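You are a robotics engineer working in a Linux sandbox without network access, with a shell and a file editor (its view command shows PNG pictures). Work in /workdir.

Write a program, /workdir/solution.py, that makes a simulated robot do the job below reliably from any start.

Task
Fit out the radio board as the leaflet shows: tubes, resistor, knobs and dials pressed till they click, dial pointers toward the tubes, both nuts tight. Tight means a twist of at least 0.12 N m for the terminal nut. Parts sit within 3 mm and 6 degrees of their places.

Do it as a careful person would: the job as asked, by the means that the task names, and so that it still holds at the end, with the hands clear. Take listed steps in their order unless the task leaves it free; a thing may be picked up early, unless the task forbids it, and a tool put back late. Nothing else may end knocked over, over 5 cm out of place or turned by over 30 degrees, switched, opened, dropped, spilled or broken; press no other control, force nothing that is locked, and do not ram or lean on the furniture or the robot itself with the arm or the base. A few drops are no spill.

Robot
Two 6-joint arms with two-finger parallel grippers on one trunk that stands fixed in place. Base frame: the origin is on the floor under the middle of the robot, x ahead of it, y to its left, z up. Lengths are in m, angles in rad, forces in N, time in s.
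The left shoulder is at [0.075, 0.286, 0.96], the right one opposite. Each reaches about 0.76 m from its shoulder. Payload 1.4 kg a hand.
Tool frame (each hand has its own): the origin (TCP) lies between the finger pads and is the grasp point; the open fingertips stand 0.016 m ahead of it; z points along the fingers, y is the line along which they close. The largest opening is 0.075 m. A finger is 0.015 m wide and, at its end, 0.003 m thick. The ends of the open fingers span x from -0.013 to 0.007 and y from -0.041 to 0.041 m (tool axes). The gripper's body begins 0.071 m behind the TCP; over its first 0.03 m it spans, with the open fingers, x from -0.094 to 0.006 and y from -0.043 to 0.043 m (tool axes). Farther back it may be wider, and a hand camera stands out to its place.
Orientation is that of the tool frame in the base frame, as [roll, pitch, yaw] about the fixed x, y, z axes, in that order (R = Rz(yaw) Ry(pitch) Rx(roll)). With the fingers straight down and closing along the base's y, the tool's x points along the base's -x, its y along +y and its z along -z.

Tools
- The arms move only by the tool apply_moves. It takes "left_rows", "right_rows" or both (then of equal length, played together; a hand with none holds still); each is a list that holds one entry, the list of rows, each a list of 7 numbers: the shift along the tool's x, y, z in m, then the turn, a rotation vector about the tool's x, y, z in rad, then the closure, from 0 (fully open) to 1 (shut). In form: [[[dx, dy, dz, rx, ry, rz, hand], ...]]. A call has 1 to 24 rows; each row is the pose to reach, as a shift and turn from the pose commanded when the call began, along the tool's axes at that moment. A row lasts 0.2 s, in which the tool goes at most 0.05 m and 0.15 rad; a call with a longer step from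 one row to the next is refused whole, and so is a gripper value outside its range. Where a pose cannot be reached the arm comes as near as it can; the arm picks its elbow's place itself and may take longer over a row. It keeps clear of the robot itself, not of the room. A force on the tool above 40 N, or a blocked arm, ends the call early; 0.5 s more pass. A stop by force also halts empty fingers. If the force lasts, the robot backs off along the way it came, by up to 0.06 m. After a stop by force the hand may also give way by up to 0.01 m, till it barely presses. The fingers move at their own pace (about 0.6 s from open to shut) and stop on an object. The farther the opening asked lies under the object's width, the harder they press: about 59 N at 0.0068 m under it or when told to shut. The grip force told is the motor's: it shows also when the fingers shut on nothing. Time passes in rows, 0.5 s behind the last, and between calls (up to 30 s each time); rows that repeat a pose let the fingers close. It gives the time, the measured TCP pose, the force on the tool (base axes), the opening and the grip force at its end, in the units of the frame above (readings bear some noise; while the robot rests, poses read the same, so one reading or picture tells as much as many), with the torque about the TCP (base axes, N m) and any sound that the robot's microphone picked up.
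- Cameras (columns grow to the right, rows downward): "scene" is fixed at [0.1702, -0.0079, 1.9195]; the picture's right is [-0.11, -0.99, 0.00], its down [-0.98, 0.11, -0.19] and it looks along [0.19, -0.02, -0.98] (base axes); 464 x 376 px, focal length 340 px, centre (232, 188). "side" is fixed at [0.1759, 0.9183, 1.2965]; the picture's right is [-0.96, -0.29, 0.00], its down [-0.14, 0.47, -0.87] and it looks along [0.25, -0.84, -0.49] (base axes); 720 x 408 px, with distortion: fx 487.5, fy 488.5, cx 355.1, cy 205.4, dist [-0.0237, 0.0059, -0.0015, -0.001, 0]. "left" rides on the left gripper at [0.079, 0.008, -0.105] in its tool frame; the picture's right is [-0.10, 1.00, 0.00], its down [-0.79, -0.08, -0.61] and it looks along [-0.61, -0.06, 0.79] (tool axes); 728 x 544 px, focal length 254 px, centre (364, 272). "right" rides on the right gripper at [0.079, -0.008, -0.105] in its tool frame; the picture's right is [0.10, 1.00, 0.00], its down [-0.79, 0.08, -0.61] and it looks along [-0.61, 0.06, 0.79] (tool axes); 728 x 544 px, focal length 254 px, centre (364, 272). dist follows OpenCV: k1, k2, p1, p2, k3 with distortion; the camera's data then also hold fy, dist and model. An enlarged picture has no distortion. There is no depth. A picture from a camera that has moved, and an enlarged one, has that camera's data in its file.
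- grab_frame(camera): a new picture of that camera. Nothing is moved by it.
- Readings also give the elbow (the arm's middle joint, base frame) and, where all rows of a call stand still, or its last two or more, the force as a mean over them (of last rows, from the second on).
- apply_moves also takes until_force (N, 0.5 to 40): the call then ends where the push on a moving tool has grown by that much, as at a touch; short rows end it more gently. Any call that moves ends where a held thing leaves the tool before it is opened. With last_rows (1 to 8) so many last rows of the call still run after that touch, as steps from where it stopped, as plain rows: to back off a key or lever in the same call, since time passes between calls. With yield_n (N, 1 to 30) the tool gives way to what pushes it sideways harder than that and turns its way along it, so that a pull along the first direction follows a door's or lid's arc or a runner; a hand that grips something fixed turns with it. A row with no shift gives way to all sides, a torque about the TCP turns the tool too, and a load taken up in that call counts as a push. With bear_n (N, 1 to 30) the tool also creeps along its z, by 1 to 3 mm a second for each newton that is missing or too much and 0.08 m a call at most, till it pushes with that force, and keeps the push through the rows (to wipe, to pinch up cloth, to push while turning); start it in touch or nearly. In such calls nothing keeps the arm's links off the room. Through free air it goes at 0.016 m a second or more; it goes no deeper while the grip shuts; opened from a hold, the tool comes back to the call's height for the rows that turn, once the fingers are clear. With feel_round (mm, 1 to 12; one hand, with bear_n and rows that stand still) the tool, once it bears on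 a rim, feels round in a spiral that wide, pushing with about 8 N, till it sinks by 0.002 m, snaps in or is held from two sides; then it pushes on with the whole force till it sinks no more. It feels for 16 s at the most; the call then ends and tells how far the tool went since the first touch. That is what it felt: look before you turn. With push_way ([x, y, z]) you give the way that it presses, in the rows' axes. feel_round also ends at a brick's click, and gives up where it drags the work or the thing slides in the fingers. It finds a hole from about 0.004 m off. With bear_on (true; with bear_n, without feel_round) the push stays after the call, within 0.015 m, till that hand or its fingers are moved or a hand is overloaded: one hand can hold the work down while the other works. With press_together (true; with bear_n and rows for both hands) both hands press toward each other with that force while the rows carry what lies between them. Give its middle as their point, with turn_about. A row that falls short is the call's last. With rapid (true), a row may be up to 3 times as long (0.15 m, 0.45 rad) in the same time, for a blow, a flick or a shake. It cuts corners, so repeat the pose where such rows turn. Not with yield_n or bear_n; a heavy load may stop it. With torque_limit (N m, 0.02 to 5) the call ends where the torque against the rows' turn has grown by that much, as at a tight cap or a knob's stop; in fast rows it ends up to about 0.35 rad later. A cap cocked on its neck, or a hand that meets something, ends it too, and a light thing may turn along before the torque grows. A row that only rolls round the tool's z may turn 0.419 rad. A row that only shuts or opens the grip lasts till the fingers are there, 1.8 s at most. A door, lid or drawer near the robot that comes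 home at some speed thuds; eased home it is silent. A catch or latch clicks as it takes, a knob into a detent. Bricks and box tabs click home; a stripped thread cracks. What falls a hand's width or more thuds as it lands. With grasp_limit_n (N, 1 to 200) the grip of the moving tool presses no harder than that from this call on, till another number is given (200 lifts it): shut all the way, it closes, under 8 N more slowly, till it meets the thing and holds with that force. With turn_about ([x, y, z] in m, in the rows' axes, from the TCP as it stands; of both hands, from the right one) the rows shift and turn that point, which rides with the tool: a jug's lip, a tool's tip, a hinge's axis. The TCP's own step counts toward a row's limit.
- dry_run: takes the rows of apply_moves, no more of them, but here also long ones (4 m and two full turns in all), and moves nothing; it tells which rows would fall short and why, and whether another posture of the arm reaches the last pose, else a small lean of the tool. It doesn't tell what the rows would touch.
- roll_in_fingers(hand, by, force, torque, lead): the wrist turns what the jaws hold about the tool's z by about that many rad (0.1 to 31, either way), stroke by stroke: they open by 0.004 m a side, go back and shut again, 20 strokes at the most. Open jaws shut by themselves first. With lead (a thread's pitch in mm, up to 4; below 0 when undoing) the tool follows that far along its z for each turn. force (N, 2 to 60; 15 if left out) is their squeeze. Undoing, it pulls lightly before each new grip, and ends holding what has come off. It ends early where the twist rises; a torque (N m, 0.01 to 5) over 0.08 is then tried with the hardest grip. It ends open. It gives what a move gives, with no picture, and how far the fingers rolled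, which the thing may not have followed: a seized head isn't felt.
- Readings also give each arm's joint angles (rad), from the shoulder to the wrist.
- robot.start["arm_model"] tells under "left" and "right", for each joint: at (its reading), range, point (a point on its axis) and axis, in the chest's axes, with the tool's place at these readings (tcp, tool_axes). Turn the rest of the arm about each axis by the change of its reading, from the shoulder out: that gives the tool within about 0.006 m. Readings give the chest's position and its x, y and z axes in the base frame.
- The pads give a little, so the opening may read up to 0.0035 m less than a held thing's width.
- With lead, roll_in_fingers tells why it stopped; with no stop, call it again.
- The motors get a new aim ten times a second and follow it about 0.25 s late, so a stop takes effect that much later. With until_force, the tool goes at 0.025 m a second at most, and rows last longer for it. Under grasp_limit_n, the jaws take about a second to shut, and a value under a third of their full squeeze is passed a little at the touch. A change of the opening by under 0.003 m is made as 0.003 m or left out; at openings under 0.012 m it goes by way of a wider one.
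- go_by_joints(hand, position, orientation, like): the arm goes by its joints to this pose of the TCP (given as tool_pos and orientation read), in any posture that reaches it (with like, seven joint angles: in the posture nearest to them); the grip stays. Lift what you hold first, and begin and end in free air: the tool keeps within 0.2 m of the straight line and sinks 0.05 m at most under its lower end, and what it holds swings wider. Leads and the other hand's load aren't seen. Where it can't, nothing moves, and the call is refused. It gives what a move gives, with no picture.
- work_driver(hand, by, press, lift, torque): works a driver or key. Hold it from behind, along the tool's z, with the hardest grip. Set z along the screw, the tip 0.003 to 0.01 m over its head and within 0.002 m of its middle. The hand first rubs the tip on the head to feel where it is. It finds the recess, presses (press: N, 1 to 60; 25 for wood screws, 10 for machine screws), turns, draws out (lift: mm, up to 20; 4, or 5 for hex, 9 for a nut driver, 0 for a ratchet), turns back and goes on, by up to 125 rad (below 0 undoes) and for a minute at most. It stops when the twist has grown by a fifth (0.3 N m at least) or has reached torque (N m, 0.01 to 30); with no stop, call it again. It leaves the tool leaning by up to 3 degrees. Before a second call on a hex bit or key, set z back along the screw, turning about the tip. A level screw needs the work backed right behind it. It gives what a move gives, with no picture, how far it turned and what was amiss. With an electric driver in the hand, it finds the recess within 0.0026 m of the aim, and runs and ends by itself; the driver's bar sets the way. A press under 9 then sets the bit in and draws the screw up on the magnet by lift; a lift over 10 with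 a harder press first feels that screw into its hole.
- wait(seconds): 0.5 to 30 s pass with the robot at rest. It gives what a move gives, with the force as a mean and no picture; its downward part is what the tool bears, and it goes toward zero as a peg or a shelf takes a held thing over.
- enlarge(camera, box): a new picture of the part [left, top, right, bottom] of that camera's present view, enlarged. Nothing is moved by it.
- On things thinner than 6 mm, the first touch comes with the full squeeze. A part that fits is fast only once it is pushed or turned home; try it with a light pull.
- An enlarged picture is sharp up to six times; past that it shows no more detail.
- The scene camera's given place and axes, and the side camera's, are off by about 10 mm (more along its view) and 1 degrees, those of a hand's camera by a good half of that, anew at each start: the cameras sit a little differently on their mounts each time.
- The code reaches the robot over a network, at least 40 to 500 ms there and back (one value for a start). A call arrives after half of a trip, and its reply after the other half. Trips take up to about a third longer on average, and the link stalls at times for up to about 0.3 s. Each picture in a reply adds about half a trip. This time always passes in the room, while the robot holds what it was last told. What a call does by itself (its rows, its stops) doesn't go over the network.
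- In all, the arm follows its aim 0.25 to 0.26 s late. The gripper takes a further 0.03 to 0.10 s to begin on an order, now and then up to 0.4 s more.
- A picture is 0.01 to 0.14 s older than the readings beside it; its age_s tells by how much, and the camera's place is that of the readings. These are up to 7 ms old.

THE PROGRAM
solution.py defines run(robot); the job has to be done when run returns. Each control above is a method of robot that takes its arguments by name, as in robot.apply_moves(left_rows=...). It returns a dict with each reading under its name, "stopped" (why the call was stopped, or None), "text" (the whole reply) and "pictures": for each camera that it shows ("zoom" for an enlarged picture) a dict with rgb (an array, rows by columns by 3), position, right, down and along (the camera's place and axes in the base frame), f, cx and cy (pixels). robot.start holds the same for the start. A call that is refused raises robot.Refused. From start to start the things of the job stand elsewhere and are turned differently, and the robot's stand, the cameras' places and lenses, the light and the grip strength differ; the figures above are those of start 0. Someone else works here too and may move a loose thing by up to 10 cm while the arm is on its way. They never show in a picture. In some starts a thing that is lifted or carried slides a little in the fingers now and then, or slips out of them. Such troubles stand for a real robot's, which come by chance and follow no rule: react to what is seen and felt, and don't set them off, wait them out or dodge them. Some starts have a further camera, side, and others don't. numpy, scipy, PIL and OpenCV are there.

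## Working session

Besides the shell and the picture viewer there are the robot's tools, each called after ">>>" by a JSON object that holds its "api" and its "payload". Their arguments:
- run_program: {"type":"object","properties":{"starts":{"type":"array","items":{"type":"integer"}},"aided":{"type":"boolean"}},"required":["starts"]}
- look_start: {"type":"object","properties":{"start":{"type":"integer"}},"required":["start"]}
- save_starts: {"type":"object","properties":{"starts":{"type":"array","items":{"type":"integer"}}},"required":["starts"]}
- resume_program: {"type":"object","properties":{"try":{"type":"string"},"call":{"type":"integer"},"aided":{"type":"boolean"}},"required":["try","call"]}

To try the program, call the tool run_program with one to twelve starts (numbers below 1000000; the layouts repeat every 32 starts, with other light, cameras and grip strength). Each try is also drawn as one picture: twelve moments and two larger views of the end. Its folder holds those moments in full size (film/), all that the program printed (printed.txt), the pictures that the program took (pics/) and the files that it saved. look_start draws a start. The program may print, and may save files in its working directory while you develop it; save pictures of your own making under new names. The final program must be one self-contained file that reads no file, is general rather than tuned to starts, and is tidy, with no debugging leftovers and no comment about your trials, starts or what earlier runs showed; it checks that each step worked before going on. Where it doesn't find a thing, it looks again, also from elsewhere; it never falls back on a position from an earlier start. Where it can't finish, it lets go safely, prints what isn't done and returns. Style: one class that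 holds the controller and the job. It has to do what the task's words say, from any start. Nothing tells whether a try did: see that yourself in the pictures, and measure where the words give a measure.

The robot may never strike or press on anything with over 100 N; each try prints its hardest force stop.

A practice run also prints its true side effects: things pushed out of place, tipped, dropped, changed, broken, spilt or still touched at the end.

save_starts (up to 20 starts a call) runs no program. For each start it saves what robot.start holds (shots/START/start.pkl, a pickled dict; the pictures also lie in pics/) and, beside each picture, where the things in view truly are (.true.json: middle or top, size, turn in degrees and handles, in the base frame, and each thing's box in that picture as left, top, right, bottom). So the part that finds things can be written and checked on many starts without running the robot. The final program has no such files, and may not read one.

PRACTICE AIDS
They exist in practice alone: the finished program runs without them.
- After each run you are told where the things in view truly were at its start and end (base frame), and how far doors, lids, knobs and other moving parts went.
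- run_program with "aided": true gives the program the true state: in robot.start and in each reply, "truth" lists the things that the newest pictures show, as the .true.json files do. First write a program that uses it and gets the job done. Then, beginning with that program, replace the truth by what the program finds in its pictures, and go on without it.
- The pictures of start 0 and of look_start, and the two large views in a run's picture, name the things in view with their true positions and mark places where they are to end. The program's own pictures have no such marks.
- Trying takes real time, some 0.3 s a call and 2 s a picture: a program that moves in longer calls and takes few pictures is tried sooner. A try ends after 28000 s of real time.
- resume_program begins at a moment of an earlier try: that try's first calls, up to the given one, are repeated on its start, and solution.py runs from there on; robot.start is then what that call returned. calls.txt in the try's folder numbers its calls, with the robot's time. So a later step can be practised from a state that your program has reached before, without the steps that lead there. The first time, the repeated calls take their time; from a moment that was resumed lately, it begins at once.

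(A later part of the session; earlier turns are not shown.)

```bash
cd /workdir && cat src/b_search.py src/c_control.py
```

```text
# Searching the table. Tints are differences from the wood in brightness, red over green and blue over green.
TINT = np.float32([(0.12, 0.12, 0.12), (1, -1, 0), (0, -1, 1)])
TINTS = {"dark": (-0.16, -0.08, 0.1), "grey": (0, -0.09, 0.11), "pale": (0.1, -0.08, 0.06),
         "green": (-0.07, -0.42, -0.13), "red": (-0.09, 0.45, 0.04), "blue": (-0.05, -0.24, 0.38),
         "copper": (-0.12, 0.32, -0.4), "amber": (0.02, 0.12, -0.26), "yellow": (0, -0.02, -0.25)}
RACKS = ((125, 195, 14), (52, 185, 10), (36, 56, 12))
LEAFLET = turn(Y, 30 * DEG) @ shift(0.2), 0.2, 0.212, 0, 0.3


def overhead(views, height, feature):
    """Mean over the views of a feature of their colours, mapped at a height over the table."""
    total, weights = 0, 0.3
    for view in views:
        pixels = map_pixels(view, TABLE + height)
        nearness = np.float32(0.4 / length(MAP - view.pose[:3, 3])) ** 3
        weight = nearness * (cv2.erode(sample(view.clear, pixels), np.ones((5, 5))) == 255)
        total = total + weight * feature(view, np.log(sample(blurred(view, 0.7), pixels) + 1e-3))
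        weights = weights + weight
    return total / weights


def slopes(views, height, channels, faint):
    """Map of the way, as a complex number, in which a mix of the colour channels rises."""
    def feature(_, colours):
        along, across = np.gradient(blur(colours @ np.float32(channels), 0.8))
        return (along + 1j * across) / np.sqrt(along ** 2 + across ** 2 + faint ** 2)
    return overhead(views, height, feature)


def spot_outline(slope, edges, yaws, allowed):
    """Pose on the table at which the slope rises most clearly across all these edges, and how clearly."""
    inward = 1j * (edges[:, 3] + 1j * edges[:, 4])

    def terms_at(yaw):
        rises = {way: (slope * np.complex64(np.exp(-1j * yaw) / way)).real for way in set(inward)}
        return [(rises[way], *edge[:2]) for way, edge in zip(inward, edges)]
    return match(terms_at, np.multiply(yaws, DEG), allowed, 1)[0]


def spot_furniture(views, board):
    """Obstacles for the wall and the leaflet, those for the racks, and a map of the table's top."""
    def straight(span):
        return outline_edges([(0, span / 2, 0), (0, -span / 2, 0)], SHINY, 40)[:40]

    ground, raised = (slopes(views, height, (0, 0.5, 0.5), 0.02) for height in (0, 0.01))
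    square = np.arange(-3, 3.1, 0.5)
    _, front = spot_outline(ground, straight(1000), square, (abs(MAP_Y - 0.07) < CELL) & (MAP_X < board[0, 3]))
    _, wall = spot_outline(slopes(views, 0, (-1, 0, 1), 0.01), straight(450), square - 90,
                           (abs(MAP_X - 0.6) < CELL) & (MAP_Y < -0.4))
    _, leaflet = spot_outline(ground, straight(420), range(-25, 25), MAP_X > board[0, 3] + 0.1)
    blocks = [block(wall @ shift(0.495), 0.5, 1, 0, 1), block(leaflet @ LEAFLET[0], *LEAFLET[1:])]
    table = (carry(invert(front), MAP)[..., 0] > 0) & (MAP_X < 0.83)
    for width, span, height in RACKS:
        free = table & (room_on_map(blocks + [place_block(board, BOARD_BLOCKS[0])]) > 0.4 * width * MM)
        corners = np.array([(1, 1, 0), (-1, 1, 0), (-1, -1, 0), (1, -1, 0)]) * (width / 2, span / 2, 0)
        clarity, rack = spot_outline(raised, outline_edges(corners, SHINY, 6), range(-90, 90, 3), free)
        if clarity > 0.5:
            blocks.append(block(rack, width / 2 * MM, span / 2 * MM, 0, height * MM))
    return blocks[:2], blocks[2:], table


def gap_to(blocks, points):
    """Distance from points to these obstacles alone, up to 0.05."""
    return distance_to([place_block(shift(z=0.05), item) for item in blocks], points + (0, 0, 0.05))


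def room_on_map(blocks):
    return gap_to(blocks, MAP + (0, 0, 5 * MM))


def wood_map(view, table, blocks):
    """The tint of the bare table around each cell in this view, and its usual tint."""
    spots = MAP[::2, ::2]
    pixels = project(view, spots)
    bare = table[::2, ::2] & (sample(view.clear, pixels) == 255)
    for share in (0.01, 0.05, 0.15, 0.4):
        bare &= distance_to(blocks, spots + share * (view.pose[:3, 3] - spots)) > 0
    tints = np.log(sample(view.image, pixels) + 1e-3) @ TINT.T
    # A chequer fills the rest: it leaves a median alone.
    chequer = 255 * (np.indices(bare.shape).sum(0) % 2)[..., None]
    coded = np.where(bare[..., None], np.clip(tints * 250 + 128, 0, 255), chequer).astype(np.uint8)
    median = np.float32(cv2.medianBlur(coded, 25))
    known = np.float32((median % 255 > 0).all(-1)) + 1e-6
    wood = (blur(median * known[..., None], 2) / blur(known, 2)[..., None] - 127.5) / 250
    return cv2.resize(wood, MAP_X.shape[::-1]), np.median(tints[bare], 0) if bare.any() else 0.0


def tint_maps(views, height):
    """For each tint, a map of how much the views agree that it is there at this height."""
    known = np.float32(list(TINTS.values()))

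    def feature(view, colours):
        tints = colours @ TINT.T - view.wood
        # Glare pales the wood, and with it the difference in hue between wood and part.
        paled = (view.usual - view.wood) * np.float32((0, 1, 1))
        along = (tints @ known.T + (tints * paled).sum(-1, keepdims=True)) / np.sqrt(
            (known ** 2).sum(1) + 2 * paled @ known.T + (paled ** 2).sum(-1, keepdims=True) + 1e-6)
        alike = np.maximum(along, 0) / np.sqrt((tints ** 2).sum(-1, keepdims=True) + 0.035 ** 2)
        too_blue = np.clip((tints[..., 2:] - known[:, 2]) / 0.06 - 1.2, 0, 1) * (known[:, 2] > 0.05) * (known[:, 2] < 0.2)
        return np.moveaxis(np.float32(alike ** 8 * (1 - too_blue)), -1, 0)
    return dict(zip(TINTS, overhead(views, height, feature)))


def spot_parts(maps, kind_of_part, rest, room, count):
    """Likely places of a part that rests in this way, judged by its tints alone: scores and poses to try."""
    terms, cells, bare = [], kind_of_part.radius / CELL, np.float32(room > 10 * MM)
    for along, names in kind_of_part.looks:
        x, y, z, _ = rest @ (0, 0, along * MM, 1)
        level = maps[min(maps, key=lambda height: abs(height - z))]
        inside, around = np.minimum(sum(level[name] for name in names.split()), 1), np.minimum(sum(level.values()), 1)
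        around = blur(around * bare, 1.8 * cells) / (blur(bare, 1.8 * cells) + 0.05)
        terms.append((blur(inside * bare, 0.45 * cells) - 0.6 * around, x, y))
    yaws = [0.0] if is_upright(rest) else np.arange(0, 360, 10) * DEG
    ends = np.linspace(0, 2 * np.pi, 1 if is_upright(rest) else 8 if kind_of_part.extras else 2, endpoint=False)
    return [(score, pose @ turn(Z, ends) @ rest)
            for score, pose in match(lambda _: terms, yaws, room > 0.6 * kind_of_part.radius, count) if score > 0.02]


def check_part(views, kind_of_part, pose):
    """Fit a part's outline in the views that show it best: the share of its edges that were found, and its pose."""
    corners = corners_of(kind_of_part, pose)
    views = sorted((view for view in views if (sample(view.clear, project(view, corners)[None]) == 255).sum() > 4),
                   key=lambda view: length(eye_in(view, pose)) / view.focal)[:3]
    share = 0.0
    for spread, reaches in ((10, (14, 9, 5, 3)), (5, (8, 4, 2))):
        if views:
            prior = resting(kind_of_part, pose, spread, 0.3, 0.2, 1.5 * spread)
            fits = [fit_edges([view], lambda eye: solid_edges(kind_of_part.solid, eye, np.array(SHINY), 1.5 * MM),
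                              pose, prior, reaches, 0.5 * MM) for view in views]
            steps = [to_step(invert(pose) @ settle_spin(kind_of_part, fit.pose, pose)) for fit in fits]
            shares = np.array([fit.share for fit in fits])
            pose, share = pose @ to_pose(np.average(steps, 0, shares ** 6 + 1e-12)), shares.mean()
        if share < 0.3:
            break
    return share, pose


def search_parts(views, maps, kind_of_part, table, taken, doubt, count, least):
    """The most convincing poses of so many parts of a kind, or of fewer if no more have the least merit."""
    doubtful, chosen, taken = [], [], list(taken)

    def choose(pose):
        if (gap_to(taken, carry(pose, kind_of_part.balls[:, :3])) > 0.6 * kind_of_part.balls[:, 3]).all():
            chosen.append(pose)
            taken.extend(blocks_of(kind_of_part, pose))

    for rest in kind_of_part.rests:
        for score, guesses in spot_parts(maps, kind_of_part, rest, room_on_map(taken) * table, 4 * count + 14):
            if len(chosen) < count:
                share, pose = max((check_part(views, kind_of_part, guess) for guess in guesses), key=first_of)
                merit = share + min(score, 0.3) - doubt.flat[length(MAP - pose[:3, 3]).argmin()]
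                doubtful.append((merit, pose))
                if merit > 0.95:
                    choose(pose)
    for merit, pose in sorted(doubtful, key=first_of, reverse=True):
        if merit > least:
            choose(pose)
    return chosen[:count]


def compare_views(before, after):
    """Images of how much has changed in a fixed view, and of how much of that stands out from the ground now."""
    old, new, near = blurred(before, 0.7), blurred(after, 0.7), np.ones((3, 3))
    old = old * np.median(new / old, (0, 1))
    change = length(np.maximum(np.maximum(new - cv2.dilate(old, near), cv2.erode(old, near) - new), 0))
    change = np.minimum(change, 0.15) * np.where(after.clear == 255, np.float32(1), 0.3)
    return change, np.minimum(change, length(new - cv2.medianBlur(np.uint8(new * 250), 31) / np.float32(250)))


def change_on(view, change, part):
    """Mean change over a part's outline."""
    spokes = 0.7 * np.vstack([np.eye(3), -np.eye(3)])
    points = part.kind.balls[:, None, :3] + part.kind.balls[:, None, 3:] * spokes
    return sample(change, project(view, carry(part.pose, points))).mean()


def spot_arrivals(arrivals, kind_of_part):
    """Up to three points, clearest first, at which a map shows something new of about a part's size."""
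    size = max(kind_of_part.radius, kind_of_part.height / 2)
    level, points = blur(arrivals, 0.3 * size / CELL), []
    while level.max() > 0.004 and len(points) < 3:
        points.append(MAP[np.unravel_index(level.argmax(), level.shape)])
        level = level * (length(MAP - points[-1]) > size + 0.025)
    return points


def overlap(kind_of_part, poses, things):
    """How deep the core of a part at these poses lies in other things."""
    core = np.minimum(kind_of_part.balls[:, 3], kind_of_part.height / 4)
    return (core - gap_to(things, carry(poses, kind_of_part.balls[:, :3]))).max(-1)


def find_pose(views, kind_of_part, point, things, racks):
    """Share and pose of a part that lies anyhow near a point: on the table, on other things or against them."""
    def edges_for(eye):
        return solid_edges(kind_of_part.solid, eye, np.array(SHINY), max(kind_of_part.radius / 7, 1.5 * MM))

    def merit(fit):
        return fit.count - 0.4 * fit.sought if overlap(kind_of_part, fit.pose, things) < 3 * MM else -np.inf

    def narrow(poses, *stages):
        fits = []
        for spreads, reaches, kept in stages:
            fits = sorted((fit_edges(views, edges_for, pose, resting(kind_of_part, pose, *spreads), reaches, 0.7 * MM)
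                           for pose in poses), key=merit, reverse=True)[:kept]
            poses = [fit.pose for fit in fits]
        return fits

    def scatter(rests, radius):
        count = 1 + int(4 * (radius / (15 * MM)) ** 2)
        spots = radius * np.sqrt(np.arange(count) / count) * np.exp(2.4j * np.arange(count)) + point[0] + 1j * point[1]
        return [shift(spot.real, spot.imag, TABLE) @ turn(Z, yaw + k) @ rest for k, spot in enumerate(spots) for rest in rests
                for yaw in np.linspace(0, 2 * np.pi, max(1, round(11 * length(rest[:2, 2]))), endpoint=False)]

    def is_borne(pose):
        return (gap_to(things + racks, carry(pose, kind_of_part.balls[:, :3])) - kind_of_part.balls[:, 3]).min() < 4 * MM

    rests = [*laid(kind_of_part, kind_of_part.tilts[:, 0]), *kind_of_part.rests[2:]]
    level = narrow(scatter(rests, 12 * MM + 0.35 * kind_of_part.height),
                   ((10, 0.5, 0.3, 14), (14, 8), 30), ((5, 1, 0.4, 8), (7, 4), 8), ((3, 1, 0.4, 5), (4, 2), 1))
    stacks = [shift(z=np.arange(20) * 3 * MM) @ pose for pose in scatter(laid(kind_of_part, np.arange(0, 181, 30) * DEG), 16 * MM)]
    raised = [stack[np.argmax(overlap(kind_of_part, stack, things + racks) < 0)] for stack in stacks]
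    leaning = narrow(filter(is_borne, raised),
                     ((10, 6, 12, 12), (14, 8), 50), ((5, 4, 8, 8), (7, 4), 20), ((3, 3, 5, 5), (4, 2), 10))
    options = [(merit(fit) + 0.04 * fit.sought, fit) for fit in level] + [(merit(fit), fit) for fit in leaning if is_borne(fit.pose)]
    score, fit = max(options, key=first_of)
    return fit.share * np.isfinite(score), fit.pose


class Failed(Exception):
    """A step did not work out."""


class Stopped(Failed):
    """The robot ended a move early."""


class RadioBuilder:
    """Controller of both arms and the job they do."""

    def __init__(self, robot):
        self.robot = robot
        self.reply = robot.start
        self.random = np.random.default_rng(0)
        self.arms = {hand: SimpleNamespace(
            errors=NO_ERRORS, target=self.angles(hand), aim=None, sense=np.zeros(6), told_offsets=[],
            force=FREE, width=OPENING, held=None, grasp=None, first_grasp=None) for hand in SIDE}
        self.sounds = []
        self.sightings = []
        self.board_history = []
        self.parts = [SimpleNamespace(kind=spot.kind, place=spot, pose=None, last_seen=None, seated=False, done=False)
                      for spot in PLACES]
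        self.walls, self.racks, self.reserved = [], [], []
        self.table = self.doubt = self.scene = self.scene_pose = self.arrivals = None
        self.board_lost = True

    # Kinematics

    @property
    def board(self):
        x, y, yaw = self.board_history[-1]
        return shift(x, y, TABLE + BOARD_TOP) @ turn(Z, yaw)

    def angles(self, hand):
        q, mirror = self.reply[hand + "_joint angles"], -SIDE[hand]
        return np.array([mirror * q[0], q[1], q[3], q[4], mirror * (q[5] - np.pi / 2), mirror * q[6]])

    def tool(self, hand, angles=None):
        return tool_pose(hand, self.angles(hand) if angles is None else angles, self.arms[hand].errors)

    def solve(self, hand, pose):
        """Motor angles that truly bring the tool to the pose; NaN where it is out of reach."""
        errors = self.arms[hand].errors
        angles = solve_chain(invert(foot_pose(hand, errors)) @ pose) - errors[:6]
        angles = angles - errors[6:12] * weight_torques(angles)
        return np.where(((angles > LOWEST) & (angles < HIGHEST)).all(-1)[..., None], angles, np.nan)

    # Motion

    def reset_aim(self, hand):
        """Give the arm a known command again; rows are relative to it. Failing that, it is where it stands."""
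        arm = self.arms[hand]
        pose = tool_pose(hand, arm.target, NO_ERRORS)
        with suppress(self.robot.Refused):
            self.reply = self.robot.go_by_joints(hand=hand, position=pose[:3, 3].tolist(),
                                                 orientation=Rotation.from_matrix(pose[:3, :3]).as_euler("xyz").tolist())
        arm.aim, arm.sense = arm.target, np.zeros(6)

    def send(self, hand, aims):
        """Command these motor angles one after the other, in rows that the robot takes."""
        arm = self.arms[hand]
        rows = [arm.aim]
        for aim in aims:
            poses = chain(np.linspace(rows[-1], aim, 11))[-1]
            steps = 10 * to_step(invert(poses[:-1]) @ poses[1:])
            sweep = max(length(steps[:, :3]).max() / 0.048, length(steps[:, 3:]).max() / 0.145,
                        abs((aim - rows[-1]) / JOINT_STEP).max())
            share = np.linspace(0, 1, 2 + (sweep > 1) * int(1.35 * sweep))[1:, None]
            rows += list(rows[-1] + (aim - rows[-1]) * (share + share ** 2 * (3 - 2 * share) * 2) / 3)
        for first in range(1, len(rows), 24):
            steps = to_step(invert(chain(arm.aim)[-1]) @ chain(np.array(rows[first:first + 24]))[-1])
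            closure = np.full(len(steps), np.clip(1 - arm.width / OPENING, 0, 1))
            self.reply = self.robot.apply_moves(**{hand + "_rows": [np.c_[steps, closure].tolist()]})
            arm.aim = rows[first + len(steps) - 1]
            self.sounds.append(self.reply.get("heard"))
            if self.reply["stopped"] or "out of reach" in self.reply["text"]:
                arm.aim, arm.target, arm.force = None, self.angles(hand), FREE
                raise Stopped(self.reply["stopped"] or "the arm falls short")

    def play(self, hand, path, force=FREE):
        """Follow motor angles, leading each joint by its friction and by what it gives under a growing push."""
        arm, aims = self.arms[hand], []
        if arm.aim is None:
            self.reset_aim(hand)
        point = np.r_[middle_of(arm.held.kind, invert(arm.grasp)) if arm.held else FINGERTIP, 1]
        for target, push in zip(path, np.linspace(arm.force, force, len(path) + 1)[1:]):
            arm.sense = np.clip(arm.sense + (target - arm.target) / (0.1 * DEG), -1, 1)
            arm.target, frames = target, chain(target)
            give = joint_torques(frames, (frames[-1] @ point)[:3], push) / STIFFNESS
            aims.append(target + FRICTION_LAG * arm.sense + give)
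        arm.force = force
        self.send(hand, aims)

    def ease_in(self, hand, pose, onward):
        """Creep up to a pose as if on the way onward, so that friction holds each joint back alike every time."""
        arm = self.arms[hand]
        angles, farther = self.line(hand, pose, pose)[-1], self.line(hand, pose, onward)[-1]
        arm.target, arm.sense, arm.force = angles, np.where(farther - angles > -0.03 * DEG, 1.0, -1.0), FREE
        self.send(hand, [angles + arm.sense * (FRICTION_LAG - share * RUN_UP) for share in (1, 1, 0.6, 0.35, 0.18, 0.07, 0)])

    def line(self, hand, start, end, spacing=8 * MM):
        """Motor angles along a straight move of the tool; near full reach, where the joints race, in smaller steps."""
        step, ends = to_step(invert(start) @ end), self.solve(hand, np.array([start, end]))
        bend = np.nan_to_num(ends[1, 2] - ends[0, 2])
        count = int(max(length(step[:3]) / spacing, length(step[3:]) / 0.1, abs(bend) / (4 * spacing))) + 1
        path = self.solve(hand, start @ to_pose(np.linspace(0, 1, count + 1)[1:, None] * step))
        if np.isnan(path).any():
            raise Failed("the way leads out of reach")
        return path

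    # Looking

    def camera(self, hand, angles=None):
        return self.tool(hand, angles) @ camera_mount(hand, self.arms[hand].errors)

    def look(self, hand, points=None, box=None):
        """A view from a hand's camera, enlarged to just hold the given points."""
        arm, lens = self.arms[hand], self.robot.start["pictures"][hand]
        size = np.array(lens["rgb"].shape[1::-1])
        if points is not None:
            whole = SimpleNamespace(pose=self.camera(hand), focal=lens["f"], centre=np.array([lens["cx"], lens["cy"]]))
            pixels = np.clip(project(whole, points), 0, size)
            span = size * np.clip((np.ptp(pixels, axis=0) / size).max(), 1 / 6, 1)
            corner = np.clip((pixels.min(0) + pixels.max(0) - span) / 2, 0, size - span)
            box = np.r_[corner, corner + span]
        if box is None:
            picture = self.robot.grab_frame(camera=hand)["pictures"][hand]
        else:
            picture = self.robot.enlarge(camera=hand, box=np.round(box, 2).tolist())["pictures"]["zoom"]
        view = to_view(picture)
        # The told camera pose gives steadier motor angles than their readings, but for an offset.
        told = view.pose @ invert(MOUNT[hand])
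        arm.told_offsets.append((told - tool_pose(hand, self.angles(hand), NO_ERRORS))[:3, 3])
        angles = solve_chain(invert(foot_pose(hand, NO_ERRORS)) @ shift(*-np.mean(arm.told_offsets[-20:], 0)) @ told)
        view.hand, view.angles = hand, self.angles(hand) if np.isnan(angles).any() else angles
        view.pose = self.camera(hand, view.angles)
        return view

    def hide_hand(self, view):
        for corners in finger_corners(self.reply[view.hand + "_width"]) + [BODY]:
            hide(view, carry(self.tool(view.hand, view.angles), corners))
        return view

    # Calibration

    def move_board(self, pose):
        """Take the board to lie at this pose from now on, with the parts that sit on it."""
        seated = [(part, invert(self.board) @ part.pose) for part in self.parts if part.seated and part.pose is not None]
        self.board_history.append(np.r_[pose[:2, 3], heading_of(pose)])
        self.board_lost = False
        for part, seat in seated:
            part.pose = self.board @ seat

    def remember_board(self, view, fit):
        """Keep a sighting of the board, weighed by what its edges tell and by the joints' play."""
        nudged = self.camera(view.hand, view.angles + np.eye(6) * 0.08 * DEG)
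        play = to_step(invert(fit.pose) @ view.pose @ invert(nudged) @ fit.pose)
        spread = (np.linalg.inv(fit.information + certainty(50, 50, 50, 20, 20, 20)) + play.T @ play
                  + np.linalg.inv(certainty(0.2, 0.2, 0.2, 0.04, 0.04, 0.04)))
        self.sightings.append((view.hand, view.angles, invert(fit.pose) @ view.pose,
                               np.linalg.inv(np.linalg.cholesky(spread)), len(self.board_history) - 1))

    def calibrate(self):
        """Fit both arms' errors and the board's places to all sightings."""
        groups = {hand: [np.array(column) for column in zip(*[s[1:] for s in self.sightings if s[0] == hand])]
                  for hand in SIDE}

        def misfit(values):
            scaled, places = values[:48].reshape(2, 24), values[48:].reshape(-1, 3)
            boards = shift(places[:, 0], places[:, 1], TABLE + BOARD_TOP) @ turn(Z, places[:, 2])
            misses = [scaled.ravel()]
            for hand, errors in zip(SIDE, scaled * ARM_SPREAD):
                if groups[hand]:
                    angles, seen, weight, place = groups[hand]
                    cameras = tool_pose(hand, angles, errors) @ camera_mount(hand, errors)
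                    misses.append((weight @ to_step(seen @ invert(cameras) @ boards[place])[..., None]).ravel())
            return np.concatenate(misses)

        guess = np.concatenate([arm.errors / ARM_SPREAD for arm in self.arms.values()] + self.board_history)
        values = least_squares(misfit, guess, loss="soft_l1", f_scale=2.5, x_scale="jac", ftol=1e-4).x
        for arm, scaled in zip(self.arms.values(), values[:48].reshape(2, 24)):
            arm.errors = scaled * ARM_SPREAD
        self.board_history = list(values[48:].reshape(-1, 3))

    def sight_board(self, hand, points=None, box=None):
        """Look for the board and use what is seen for the calibration."""
        view = self.hide_hand(self.look(hand, points, box))
        fit = search_board(view, ([self.board] if self.board_history else []) + spot_board(view)[:3])
        note('sight', hand, fit and (fit.share, fit.count))
        if fit:
            if self.board_lost:
                self.move_board(fit.pose)
            self.remember_board(view, fit)
            self.calibrate()
        return fit

    def calibration_poses(self, hand, count):
        """Very different postures, high over the table, that all see the board."""
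        draw, many = self.random.uniform, 4000
        x, y = self.board[0, 3] + draw(-0.2, 0.08, many), self.board[1, 3] + draw(-0.25, 0.25, many)
        tools = shift(x, y, draw(0.9, 0.99, many)) @ pointing(
            outward(hand, x, y) + draw(-1.2, 1.2, many), draw(-0.1, 0.9, many), draw(-1.8, 1.8, many))
        angles = self.solve(hand, tools)
        marks = carry(invert(tools @ MOUNT[hand]) @ self.board, np.array([(u, v, 10) for _, u, v in FIXTURES]) * MM)
        across, down = abs(marks[..., 0] / marks[..., 2]), marks[..., 1] / marks[..., 2]
        seen = (across < 1.3) & (down > -1) & (down < np.minimum(0.35, 2 * across - 0.2)) & (length(marks) < 0.33)
        high = carry(tools, hand_balls(0)[:, :3])[..., 2].min(1) > 0.875
        angles = angles[((seen & (marks[..., 2] > 0)).mean(1) > 0.7) & high & (x > 0.27) & (x < 0.55)
                        & (abs(y) < 0.26) & (angles[:, 2] > 0.6) & ~np.isnan(angles).any(1)]
        chosen = [self.arms[hand].target]
        for limit in [1.0] + [np.inf] * (count - 1):
            novelty = length((angles[:, None] - np.array(chosen)) * (2, 1.5, 1, 1, 1, 0.7)).min(1)
            chosen.append(angles[np.argmax(novelty * (novelty < limit))])
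        return chosen[1:]

    def overlook_board(self, hand):
        """Look for the board from high above until it shows."""
        side = SIDE[hand]
        for x, y, heading in ((0.36, 0.08, -0.2), (0.3, 0.0, -0.3), (0.38, 0.14, -0.6), (0.3, 0.16, 0.0)):
            self.play(hand, [self.solve(hand, shift(x, y * side, 0.98) @ pointing(heading * side, 0.12))])
            if self.sight_board(hand, box=(80, 0, 648, 424)):
                return
        raise Failed("the board is not to be seen")

    def calibrate_arm(self, hand):
        self.overlook_board(hand)
        for angles in self.calibration_poses(hand, 6):
            self.play(hand, [angles])
            self.sight_board(hand, carry(self.board, np.array(grid((-0.17, 0.17), (-0.09, 0.09), (0,))).T))
        self.play(hand, [PARKED])
```

```bash
cd /workdir && cat src/d_plan.py
```

```text
    # Keeping clear

    def things(self, without=None):
        """Obstacles on and around the table."""
        blocks = TRUNK + self.walls + self.racks + self.reserved + [place_block(self.board, item) for item in BOARD_BLOCKS]
        return blocks + [item for part in self.parts if part is not without and part.pose is not None
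                         for item in blocks_of(part.kind, part.pose)]

    def obstacles(self, hand, without=None):
        """Everything that this arm must not touch; the other one is parked whenever it moves."""
        centres, _ = self.balls(OTHER[hand], PARKED, OPENING)
        return self.things(without) + [block(shift(*centre), 0, 0, -0.065, 0.065, 0.09)
                                       for centre in centres[[0, 52, 58, 59, 63]]]

    def balls(self, hand, angles, width, load=None):
        """Centres and radii of balls that cover the arm from the forearm on, and what it carries."""
        errors = self.arms[hand].errors
        frames = chain(angles + errors[:6] + errors[6:12] * weight_torques(angles))
        foot = foot_pose(hand, errors)
        groups = [(frames[-1], hand_balls(width))] + [(frames[k], balls) for k, balls in LINK_BALLS.items()]
        groups += [] if load is None else [(frames[-1], load)]
        return (np.concatenate([carry(foot @ frame, balls[:, :3]) for frame, balls in groups], -2),
                np.concatenate([balls[:, 3] for _, balls in groups]))

    def clearances(self, hand, angles, obstacles):
        """Room around each ball of the arm and of the part that it holds."""
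        arm = self.arms[hand]
        width, load = arm.width, None
        if arm.held:
            width, balls = jaws(arm.held.kind, 0), arm.held.kind.balls
            load = np.c_[carry(invert(arm.grasp), balls[:, :3]), balls[:, 3]]
        centres, radii = self.balls(hand, angles, width, load)
        return distance_to(obstacles, centres) - radii

    def park(self, hand):
        if abs(self.arms[hand].target - PARKED).max() > 0.05:
            self.travel(hand, PARKED)

    def wander(self, hand, angles):
        """Postures near the given ones, mostly with the tool higher or drawn back."""
        draw, count = self.random.uniform, len(angles)
        spread = draw(0.01, 0.12, count)
        shake = self.random.normal(size=(count, 6)) * spread[:, None]
        moved = self.solve(hand, shift(z=draw(0, 0.06 + spread)) @ self.tool(hand, angles) @ shift(z=-draw(0, spread))
                           @ to_pose(shake * (0.5, 0.5, 0.5, 2, 2, 2)))
        bent = np.clip(angles + shake * (2, 1, 2, 4, 4, 4) - np.outer(spread, (0, 3, 0, 0, 0, 0)), LOWEST, HIGHEST)
        return np.where(np.isnan(moved).any(1, keepdims=True), bent, moved)

    def travel(self, hand, goal):
        """Move to these motor angles by a short way that keeps clear of everything; ways are grown from both ends."""
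        if np.isnan(goal).any():
            raise Failed("the goal is out of reach")
        self.park(OTHER[hand])
        ends, obstacles = np.array([self.arms[hand].target, goal]), self.obstacles(hand)
        room = self.clearances(hand, ends, obstacles)

        def is_clear(starts, stops):
            angles = np.linspace(starts, stops, 17, axis=1)[:, 1:]
            away = abs(angles[:, :, None] - ends).max(-1)[..., None]
            needed = np.minimum((room - 2 * MM + 0.03 * away).min(2), 22 * MM)
            return (self.clearances(hand, angles, obstacles) > needed).all((1, 2))

        trees = [[end[None]] for end in ends]
        for attempt in range(16):
            tips = [np.array([way[-1] for way in tree]) for tree in trees]
            spent = [np.array([length(np.diff(way, axis=0)).sum() + 0.2 * len(way) for way in tree]) for tree in trees]
            totals = spent[0][:, None] + spent[1] + length(tips[0][:, None] - tips[1])
            pairs = np.argsort((totals * self.random.random(totals.shape) ** (attempt / 5) ** 2).ravel())[:120]
            out, back = np.unravel_index(pairs[np.argsort(totals.flat[pairs])], totals.shape)
            for k in np.flatnonzero(is_clear(tips[0][out], tips[1][back]))[:1]:
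                return self.play(hand, np.vstack([trees[0][out[k]][1:], trees[1][back[k]][::-1]]))
            for tree, tip in zip(trees, tips):
                parents = self.random.integers(len(tree), size=40)
                grown = self.wander(hand, tip[parents])
                tree += [np.vstack([tree[parents[k]], grown[k]]) for k in np.flatnonzero(is_clear(tip[parents], grown))]
        raise Failed("there is no free way")

    def vantage(self, hand, point, cost, distance):
        """Motor angles from which the camera sees the point well; cost rates the way from point to camera."""
        draw, count = self.random.uniform, 6000
        tools = pointing(outward(hand, *point[:2]) + draw(-1.6, 1.6, count), draw(-0.3, 1.1, count),
                         1.5 * draw(-1, 1, count) ** 3)
        ray = unit(np.c_[draw(-0.5, 0.5, count), draw(-0.75, -0.15, count), np.ones(count)])
        seen = carry(MOUNT[hand], ray * draw(*distance, count)[:, None])
        tools[:, :3, 3] = point - (tools[:, :3, :3] @ seen[..., None])[..., 0]
        angles, eyes = self.solve(hand, tools), (tools @ MOUNT[hand])[:, :3, 3]
        costs = cost(eyes - point) + 0.1 * length(angles - self.arms[hand].target)
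        order = np.argsort(costs)[:np.isfinite(costs).sum()]
        obstacles = self.obstacles(hand)
        for first in range(0, len(order), 200):
            batch = order[first:first + 200]
            sight = point + unit(eyes[batch] - point)[:, None] * np.linspace(0.055, distance[0], 8)[:, None]
            free = ((self.clearances(hand, angles[batch], obstacles).min(1) > 25 * MM)
                    & (distance_to(obstacles, sight).min(1) > 8 * MM))
            if free.any():
                return costs[batch[free][0]], angles[batch[free][0]], hand
        return np.inf, None, hand

    # Choosing grasps

    def rate_poses(self, hand, tools, obstacles, width, care=1.0):
        """Cost of having the tool at these poses: small where there is room and the joints are free."""
        angles, costs = self.solve(hand, tools), np.full(len(tools), np.inf)
        reached = ~np.isnan(angles).any(1)
        if reached.any():
            centres, radii = self.balls(hand, angles[reached], width)
            needed = 0.4 * MM + 0.05 * length(centres - tools[reached, None, :3, 3])
            spare = (distance_to(obstacles, centres) - radii - needed) / (2 * MM + needed)
            slack = np.minimum(angles - LOWEST, HIGHEST - angles)[reached]
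            crowding = np.sqrt(np.exp(-2 * np.maximum(spare, -1)).sum(1))
            strain = 2 * np.exp(-slack / 0.1).sum(1) + (np.maximum(0.85 - angles[reached, 2], 0) / 0.17) ** 2
            costs[reached] = np.where(spare.min(1) > care - 1, crowding + strain, np.inf)
        return costs

    def rate_grasps(self, hand, part, poses, grasps, fitting):
        """Cost of taking the part from these poses or leaving it there, or else of fitting it there."""
        tools, kind_of_part = poses @ grasps, part.kind
        costs = np.where(tools[:, 2, 2] < -0.25, 0.0, np.inf)
        others, care = self.obstacles(hand, without=part), 0.5 if self.arms[hand].held else 1.0
        stages = ((tools, GAP, 1.0), (tools @ shift(z=-BACK_OFF), GAP, 0.2), (tools @ shift(z=-BACK_OFF / 2), GAP, 0.2),
                  (shift(z=part.place.headroom if fitting else LIFT) @ tools, 0, 0.2))
        for stage, gap, weight in stages:
            alive = np.isfinite(costs)
            costs[alive] += weight * self.rate_poses(hand, stage[alive], others, jaws(kind_of_part, gap), care)
        alive = np.isfinite(costs)
        tools, held = tools[alive], invert(grasps[alive])
        # The hand's camera has to see the part, past other things and not from its end.
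        eye, spine = MOUNT[hand][:3, 3], carry(held, np.outer((0.2, 0.5, 0.8), (0, 0, kind_of_part.height)))
        sight = (spine[:, :, None] + np.linspace(0.25, 0.85, 5)[:, None] * (eye - spine[:, :, None])).reshape(-1, 15, 3)
        hidden = (distance_to(others, carry(tools, sight)) < 4 * MM).reshape(-1, 3, 5).any(2).mean(1)
        facing = (unit(eye - held[:, :3, 3]) * held[:, :3, 2]).sum(1)
        costs[alive] += 9 * hidden ** 2 + np.interp(facing, (0.9, 0.97), (0, 80 * kind_of_part.height if fitting else 1))
        if fitting and len(kind_of_part.marks):
            costs[alive] += np.interp(facing, (0.37, 0.5), (1.2, 0))
        if fitting and part.place.snaps:
            # Pressing aims the soft arm well past the seat, and that aim has to be clear of the trunk.
            room = gap_to(TRUNK, carry(tools, HAND_BALLS[:, :3])) - HAND_BALLS[:, 3]
            costs[alive] += np.maximum(25 * MM - room.min(1), 0) / (4 * MM)
        return costs

    def holds(self, hand, part, pose, fitting=False):
        """Grasps that this hand can take on the part at the pose, with their costs."""
        values, found = self.random.random((30000, 5)), []
        for _ in range(3):
            grasps, contact = to_grasps(part.kind, values)
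            wanted = min(13 * MM, 0.9 * np.ptp(part.kind.grip[1:]))
            costs = np.where(contact > 0.3 * wanted, 2.5 * np.maximum(1 - contact / wanted, 0), np.inf)
            alive = np.flatnonzero(np.isfinite(costs) & ((pose @ grasps)[:, 2, 2] < -0.25))
            alive = alive[~np.isnan(self.solve(hand, pose @ grasps[alive])).any(1)][:2500]
            balls = hand_balls(jaws(part.kind, GAP))
            own = distance_to(blocks_of(part.kind, shift(z=2)), carry(shift(z=2) @ grasps[alive], balls[:, :3]))
            alive = alive[(own - balls[:, 3]).min(1) > 1.5 * MM]
            costs = costs[alive] + self.rate_grasps(hand, part, pose, grasps[alive], fitting)
            good = np.isfinite(costs)
            found.append((grasps[alive][good], costs[good]))
            if good.sum() > 500 or not len(alive):
                break
            values = self.random.choice(values[alive][good | ~good.any()], 6000) + self.random.normal(size=(6000, 5)) * (
                0.15, 0.02, 0.015, 0.15, 0.15)
            values = np.where(np.arange(5) == 1, values % 1, np.clip(values, 0, 1))
        return tuple(np.concatenate(column) for column in zip(*found))

    def best_at(self, hand, part, holds, poses, count, fitting=False):
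        """For each pose, the best of these holds there: its cost in all, the grasp and the part's turn."""
        grasps, costs = holds
        if not len(costs):
            return np.full(len(poses), np.inf), poses, poses
        odds = np.exp(-(costs - costs.min()) / 1.5)
        chosen = self.random.choice(len(costs), len(poses) * count, p=odds / odds.sum())
        spins, period = self.random.uniform(0, 2 * np.pi, len(chosen)), part.kind.period
        spun = np.repeat(poses, count, 0) @ turn(Z, period * np.round(spins / period) if period else spins)
        totals = costs[chosen] + self.rate_grasps(hand, part, spun, grasps[chosen], fitting)
        best = totals.reshape(-1, count).argmin(1) + count * np.arange(len(poses))
        return totals[best], grasps[chosen][best], spun[best]

    def stopovers(self, part):
        """Poses in which the part can be left on the bare table, and the cost of going on from each to its seat.

        Some are tipped, so that the part settles into a rest that the hand could not turn it to.
        """
        draw, kind_of_part, places, rests = self.random.uniform, part.kind, [], []
        inner = cv2.erode(np.uint8(self.table), np.ones((41, 41))) > 0
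        for tilt, leeway in kind_of_part.tilts[kind_of_part.tilts[:, 0] < np.pi]:
            spots = self.random.choice(MAP[inner & (abs(MAP_Y) < 0.48) & (MAP_X < 0.62)], 12000)
            spots = shift(*spots.T) @ turn(Z, draw(0, 7, len(spots)))
            balls = carry(spots @ laid(kind_of_part, tilt), kind_of_part.balls[:, :3])
            room = gap_to(self.things(part), balls) - kind_of_part.balls[:, 3]
            places += list(spots[room.min(1) > 15 * MM][:300 if tilt else 120])
            rests += [(tilt, leeway)] * (len(places) - len(rests))
        places, (tilts, leeways), spins = np.array(places), np.array(rests).T, turn(Z, draw(0, 7, len(places)))
        poses = places @ laid(kind_of_part, tilts) @ spins
        seat = self.board @ part.place.seat
        costs = [self.best_at(hand, part, self.holds(hand, part, seat, fitting=True), poses, 120)[0] for hand in SIDE]
        # Where a second stopover is needed, it helps to lie near a good one and much like it.
        costs, roll = np.min(costs, 0), np.arctan2(poses[:, 2, 1], poses[:, 2, 0])
        apart = 3 * length(poses[:, None, :3, 2] - poses[:, :3, 2]) + 10 * length(poses[:, None, :3, 3] - poses[:, :3, 3])
        if kind_of_part.period:
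            apart += 10 * abs(wrap(roll[:, None] - roll, kind_of_part.period)) * np.outer(tilts > 0, tilts > 0)
        costs = np.minimum(costs, 8 + (np.minimum(costs, 30) + apart).min(1))
        # A coil stands on its pins only just.
        costs += 8 * bool(kind_of_part.extras) * (tilts == 0)
        chosen, tips = np.tile(np.flatnonzero(leeways), 2), draw(0.3, 1, 2 * np.count_nonzero(leeways))
        tipped = places[chosen] @ laid(kind_of_part, tilts[chosen] + tips * leeways[chosen]) @ spins[chosen]
        return np.concatenate([poses, tipped]), np.r_[costs, costs[chosen] + 2 + 3 * tips ** 2]

    def plan_pick(self, part, stopovers=None):
        """A hand and grasp that take the part to its seat, or else to one of the stopovers given with them; or None."""
        holds = {hand: self.holds(hand, part, part.pose) for hand in SIDE}

        def best(poses, onward, count, fitting=False):
            options = []
            for hand in SIDE:
                costs, grasps, _ = self.best_at(hand, part, holds[hand], poses, count, fitting)
                options.append(((costs + onward).min(), hand, grasps[np.argmin(costs + onward)]))
            return min(options, key=first_of)

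        direct = (np.inf,) if stopovers else best((self.board @ part.place.seat)[None], 0, 5000, fitting=True)
        note('plan', {hand: (len(holds[hand][1]), holds[hand][1].min(initial=99)) for hand in SIDE}, 'direct', direct[:2])
        if direct[0] < 6:
            return *direct[1:], None
        stopovers = stopovers or self.stopovers(part)
        detour = best(*stopovers, 120)
        note('detour', detour[:2], stopovers[1].min())
        if np.isinf(min(direct[0], detour[0])):
            return None
        return (*direct[1:], None) if direct[0] < detour[0] + 2 else (*detour[1:], stopovers)

    def destination(self, hand, poses, onward=0, fitting=False):
        """The best of these poses for the part as it is held now, or None if there is no room for the hand."""
        arm = self.arms[hand]
        count = 8 if arm.held.kind.period else max(60, 1000 // len(poses))
        costs, _, spun = self.best_at(hand, arm.held, (arm.grasp[None], np.zeros(1)), poses, count, fitting)
        note('destination', (costs + onward).min())
        return spun[np.argmin(costs + onward)] if np.isfinite(costs).any() else None

    def best_drag(self, hand, part):
        """Cost, hand, its pose at the part's far edge (in the part's frame) and the way to draw the part."""
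        draw, count, kind_of_part, middle = self.random.uniform, 6000, part.kind, middle_of(part.kind, part.pose)
        headings = outward(hand, *middle[:2]) + 2.2 * draw(-1, 1, count) ** 3
        tools, facing = to_touches(kind_of_part, part.pose, headings, draw(0.5, 1.25, count),
                                   self.random.choice((-np.pi / 2, 0, np.pi / 2), count))
        tools = shift(*(-2 * MM * facing).T) @ tools
        ways = (turn(Z, headings + draw(-0.6, 0.6, count)) @ (-1, 0, 0, 0))[:, :3] * draw(0.025, 0.1, count)[:, None]
        # A steep side hooks the part well, but would tip a tall one.
        costs = (40 * length((middle + ways)[:, :2] - (0.42, 0.28 * SIDE[hand])) - 3 * (facing * unit(ways)).sum(1)
                 * (1 if middle[2] - TABLE < kind_of_part.radius * 1.2 else 0))
        things, obstacles = self.things(part), self.obstacles(hand, without=part)
        now = gap_to(things, carry(part.pose, kind_of_part.balls[:, :3])) - kind_of_part.balls[:, 3]
        for stage in [shift(*(share * ways).T) for share in (0, 0.3, 0.65, 1)]:
            alive = np.isfinite(costs)
            room = gap_to(things, carry(stage[alive] @ part.pose, kind_of_part.balls[:, :3])) - kind_of_part.balls[:, 3]
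            costs[alive] += np.where(room.min(1) > min(now.min() - 1 * MM, 4 * MM), 0, np.inf)
            costs[alive] += 0.4 * self.rate_poses(hand, stage[alive] @ tools[alive], obstacles, 0)
        for stage in (tools @ shift(z=-BACK_OFF), shift(*(ways + (0, 0, LIFT)).T) @ tools):
            alive = np.isfinite(costs)
            costs[alive] += 0.1 * self.rate_poses(hand, stage[alive], obstacles, 0)
        return costs.min(), hand, invert(part.pose) @ tools[costs.argmin()], ways[costs.argmin()]

    def plan_drag(self, part):
        """The best way to draw a part out, or None; where ways are scarce, more are tried."""
        for rounds in (1, 10):
            cost, *plan = min((self.best_drag(hand, part) for hand in [*SIDE] * rounds), key=first_of)
            note('drag', cost, plan[0], describe(part.pose @ plan[1]), plan[2] * 1e3)
            if np.isfinite(cost):
                return plan
        return None
```

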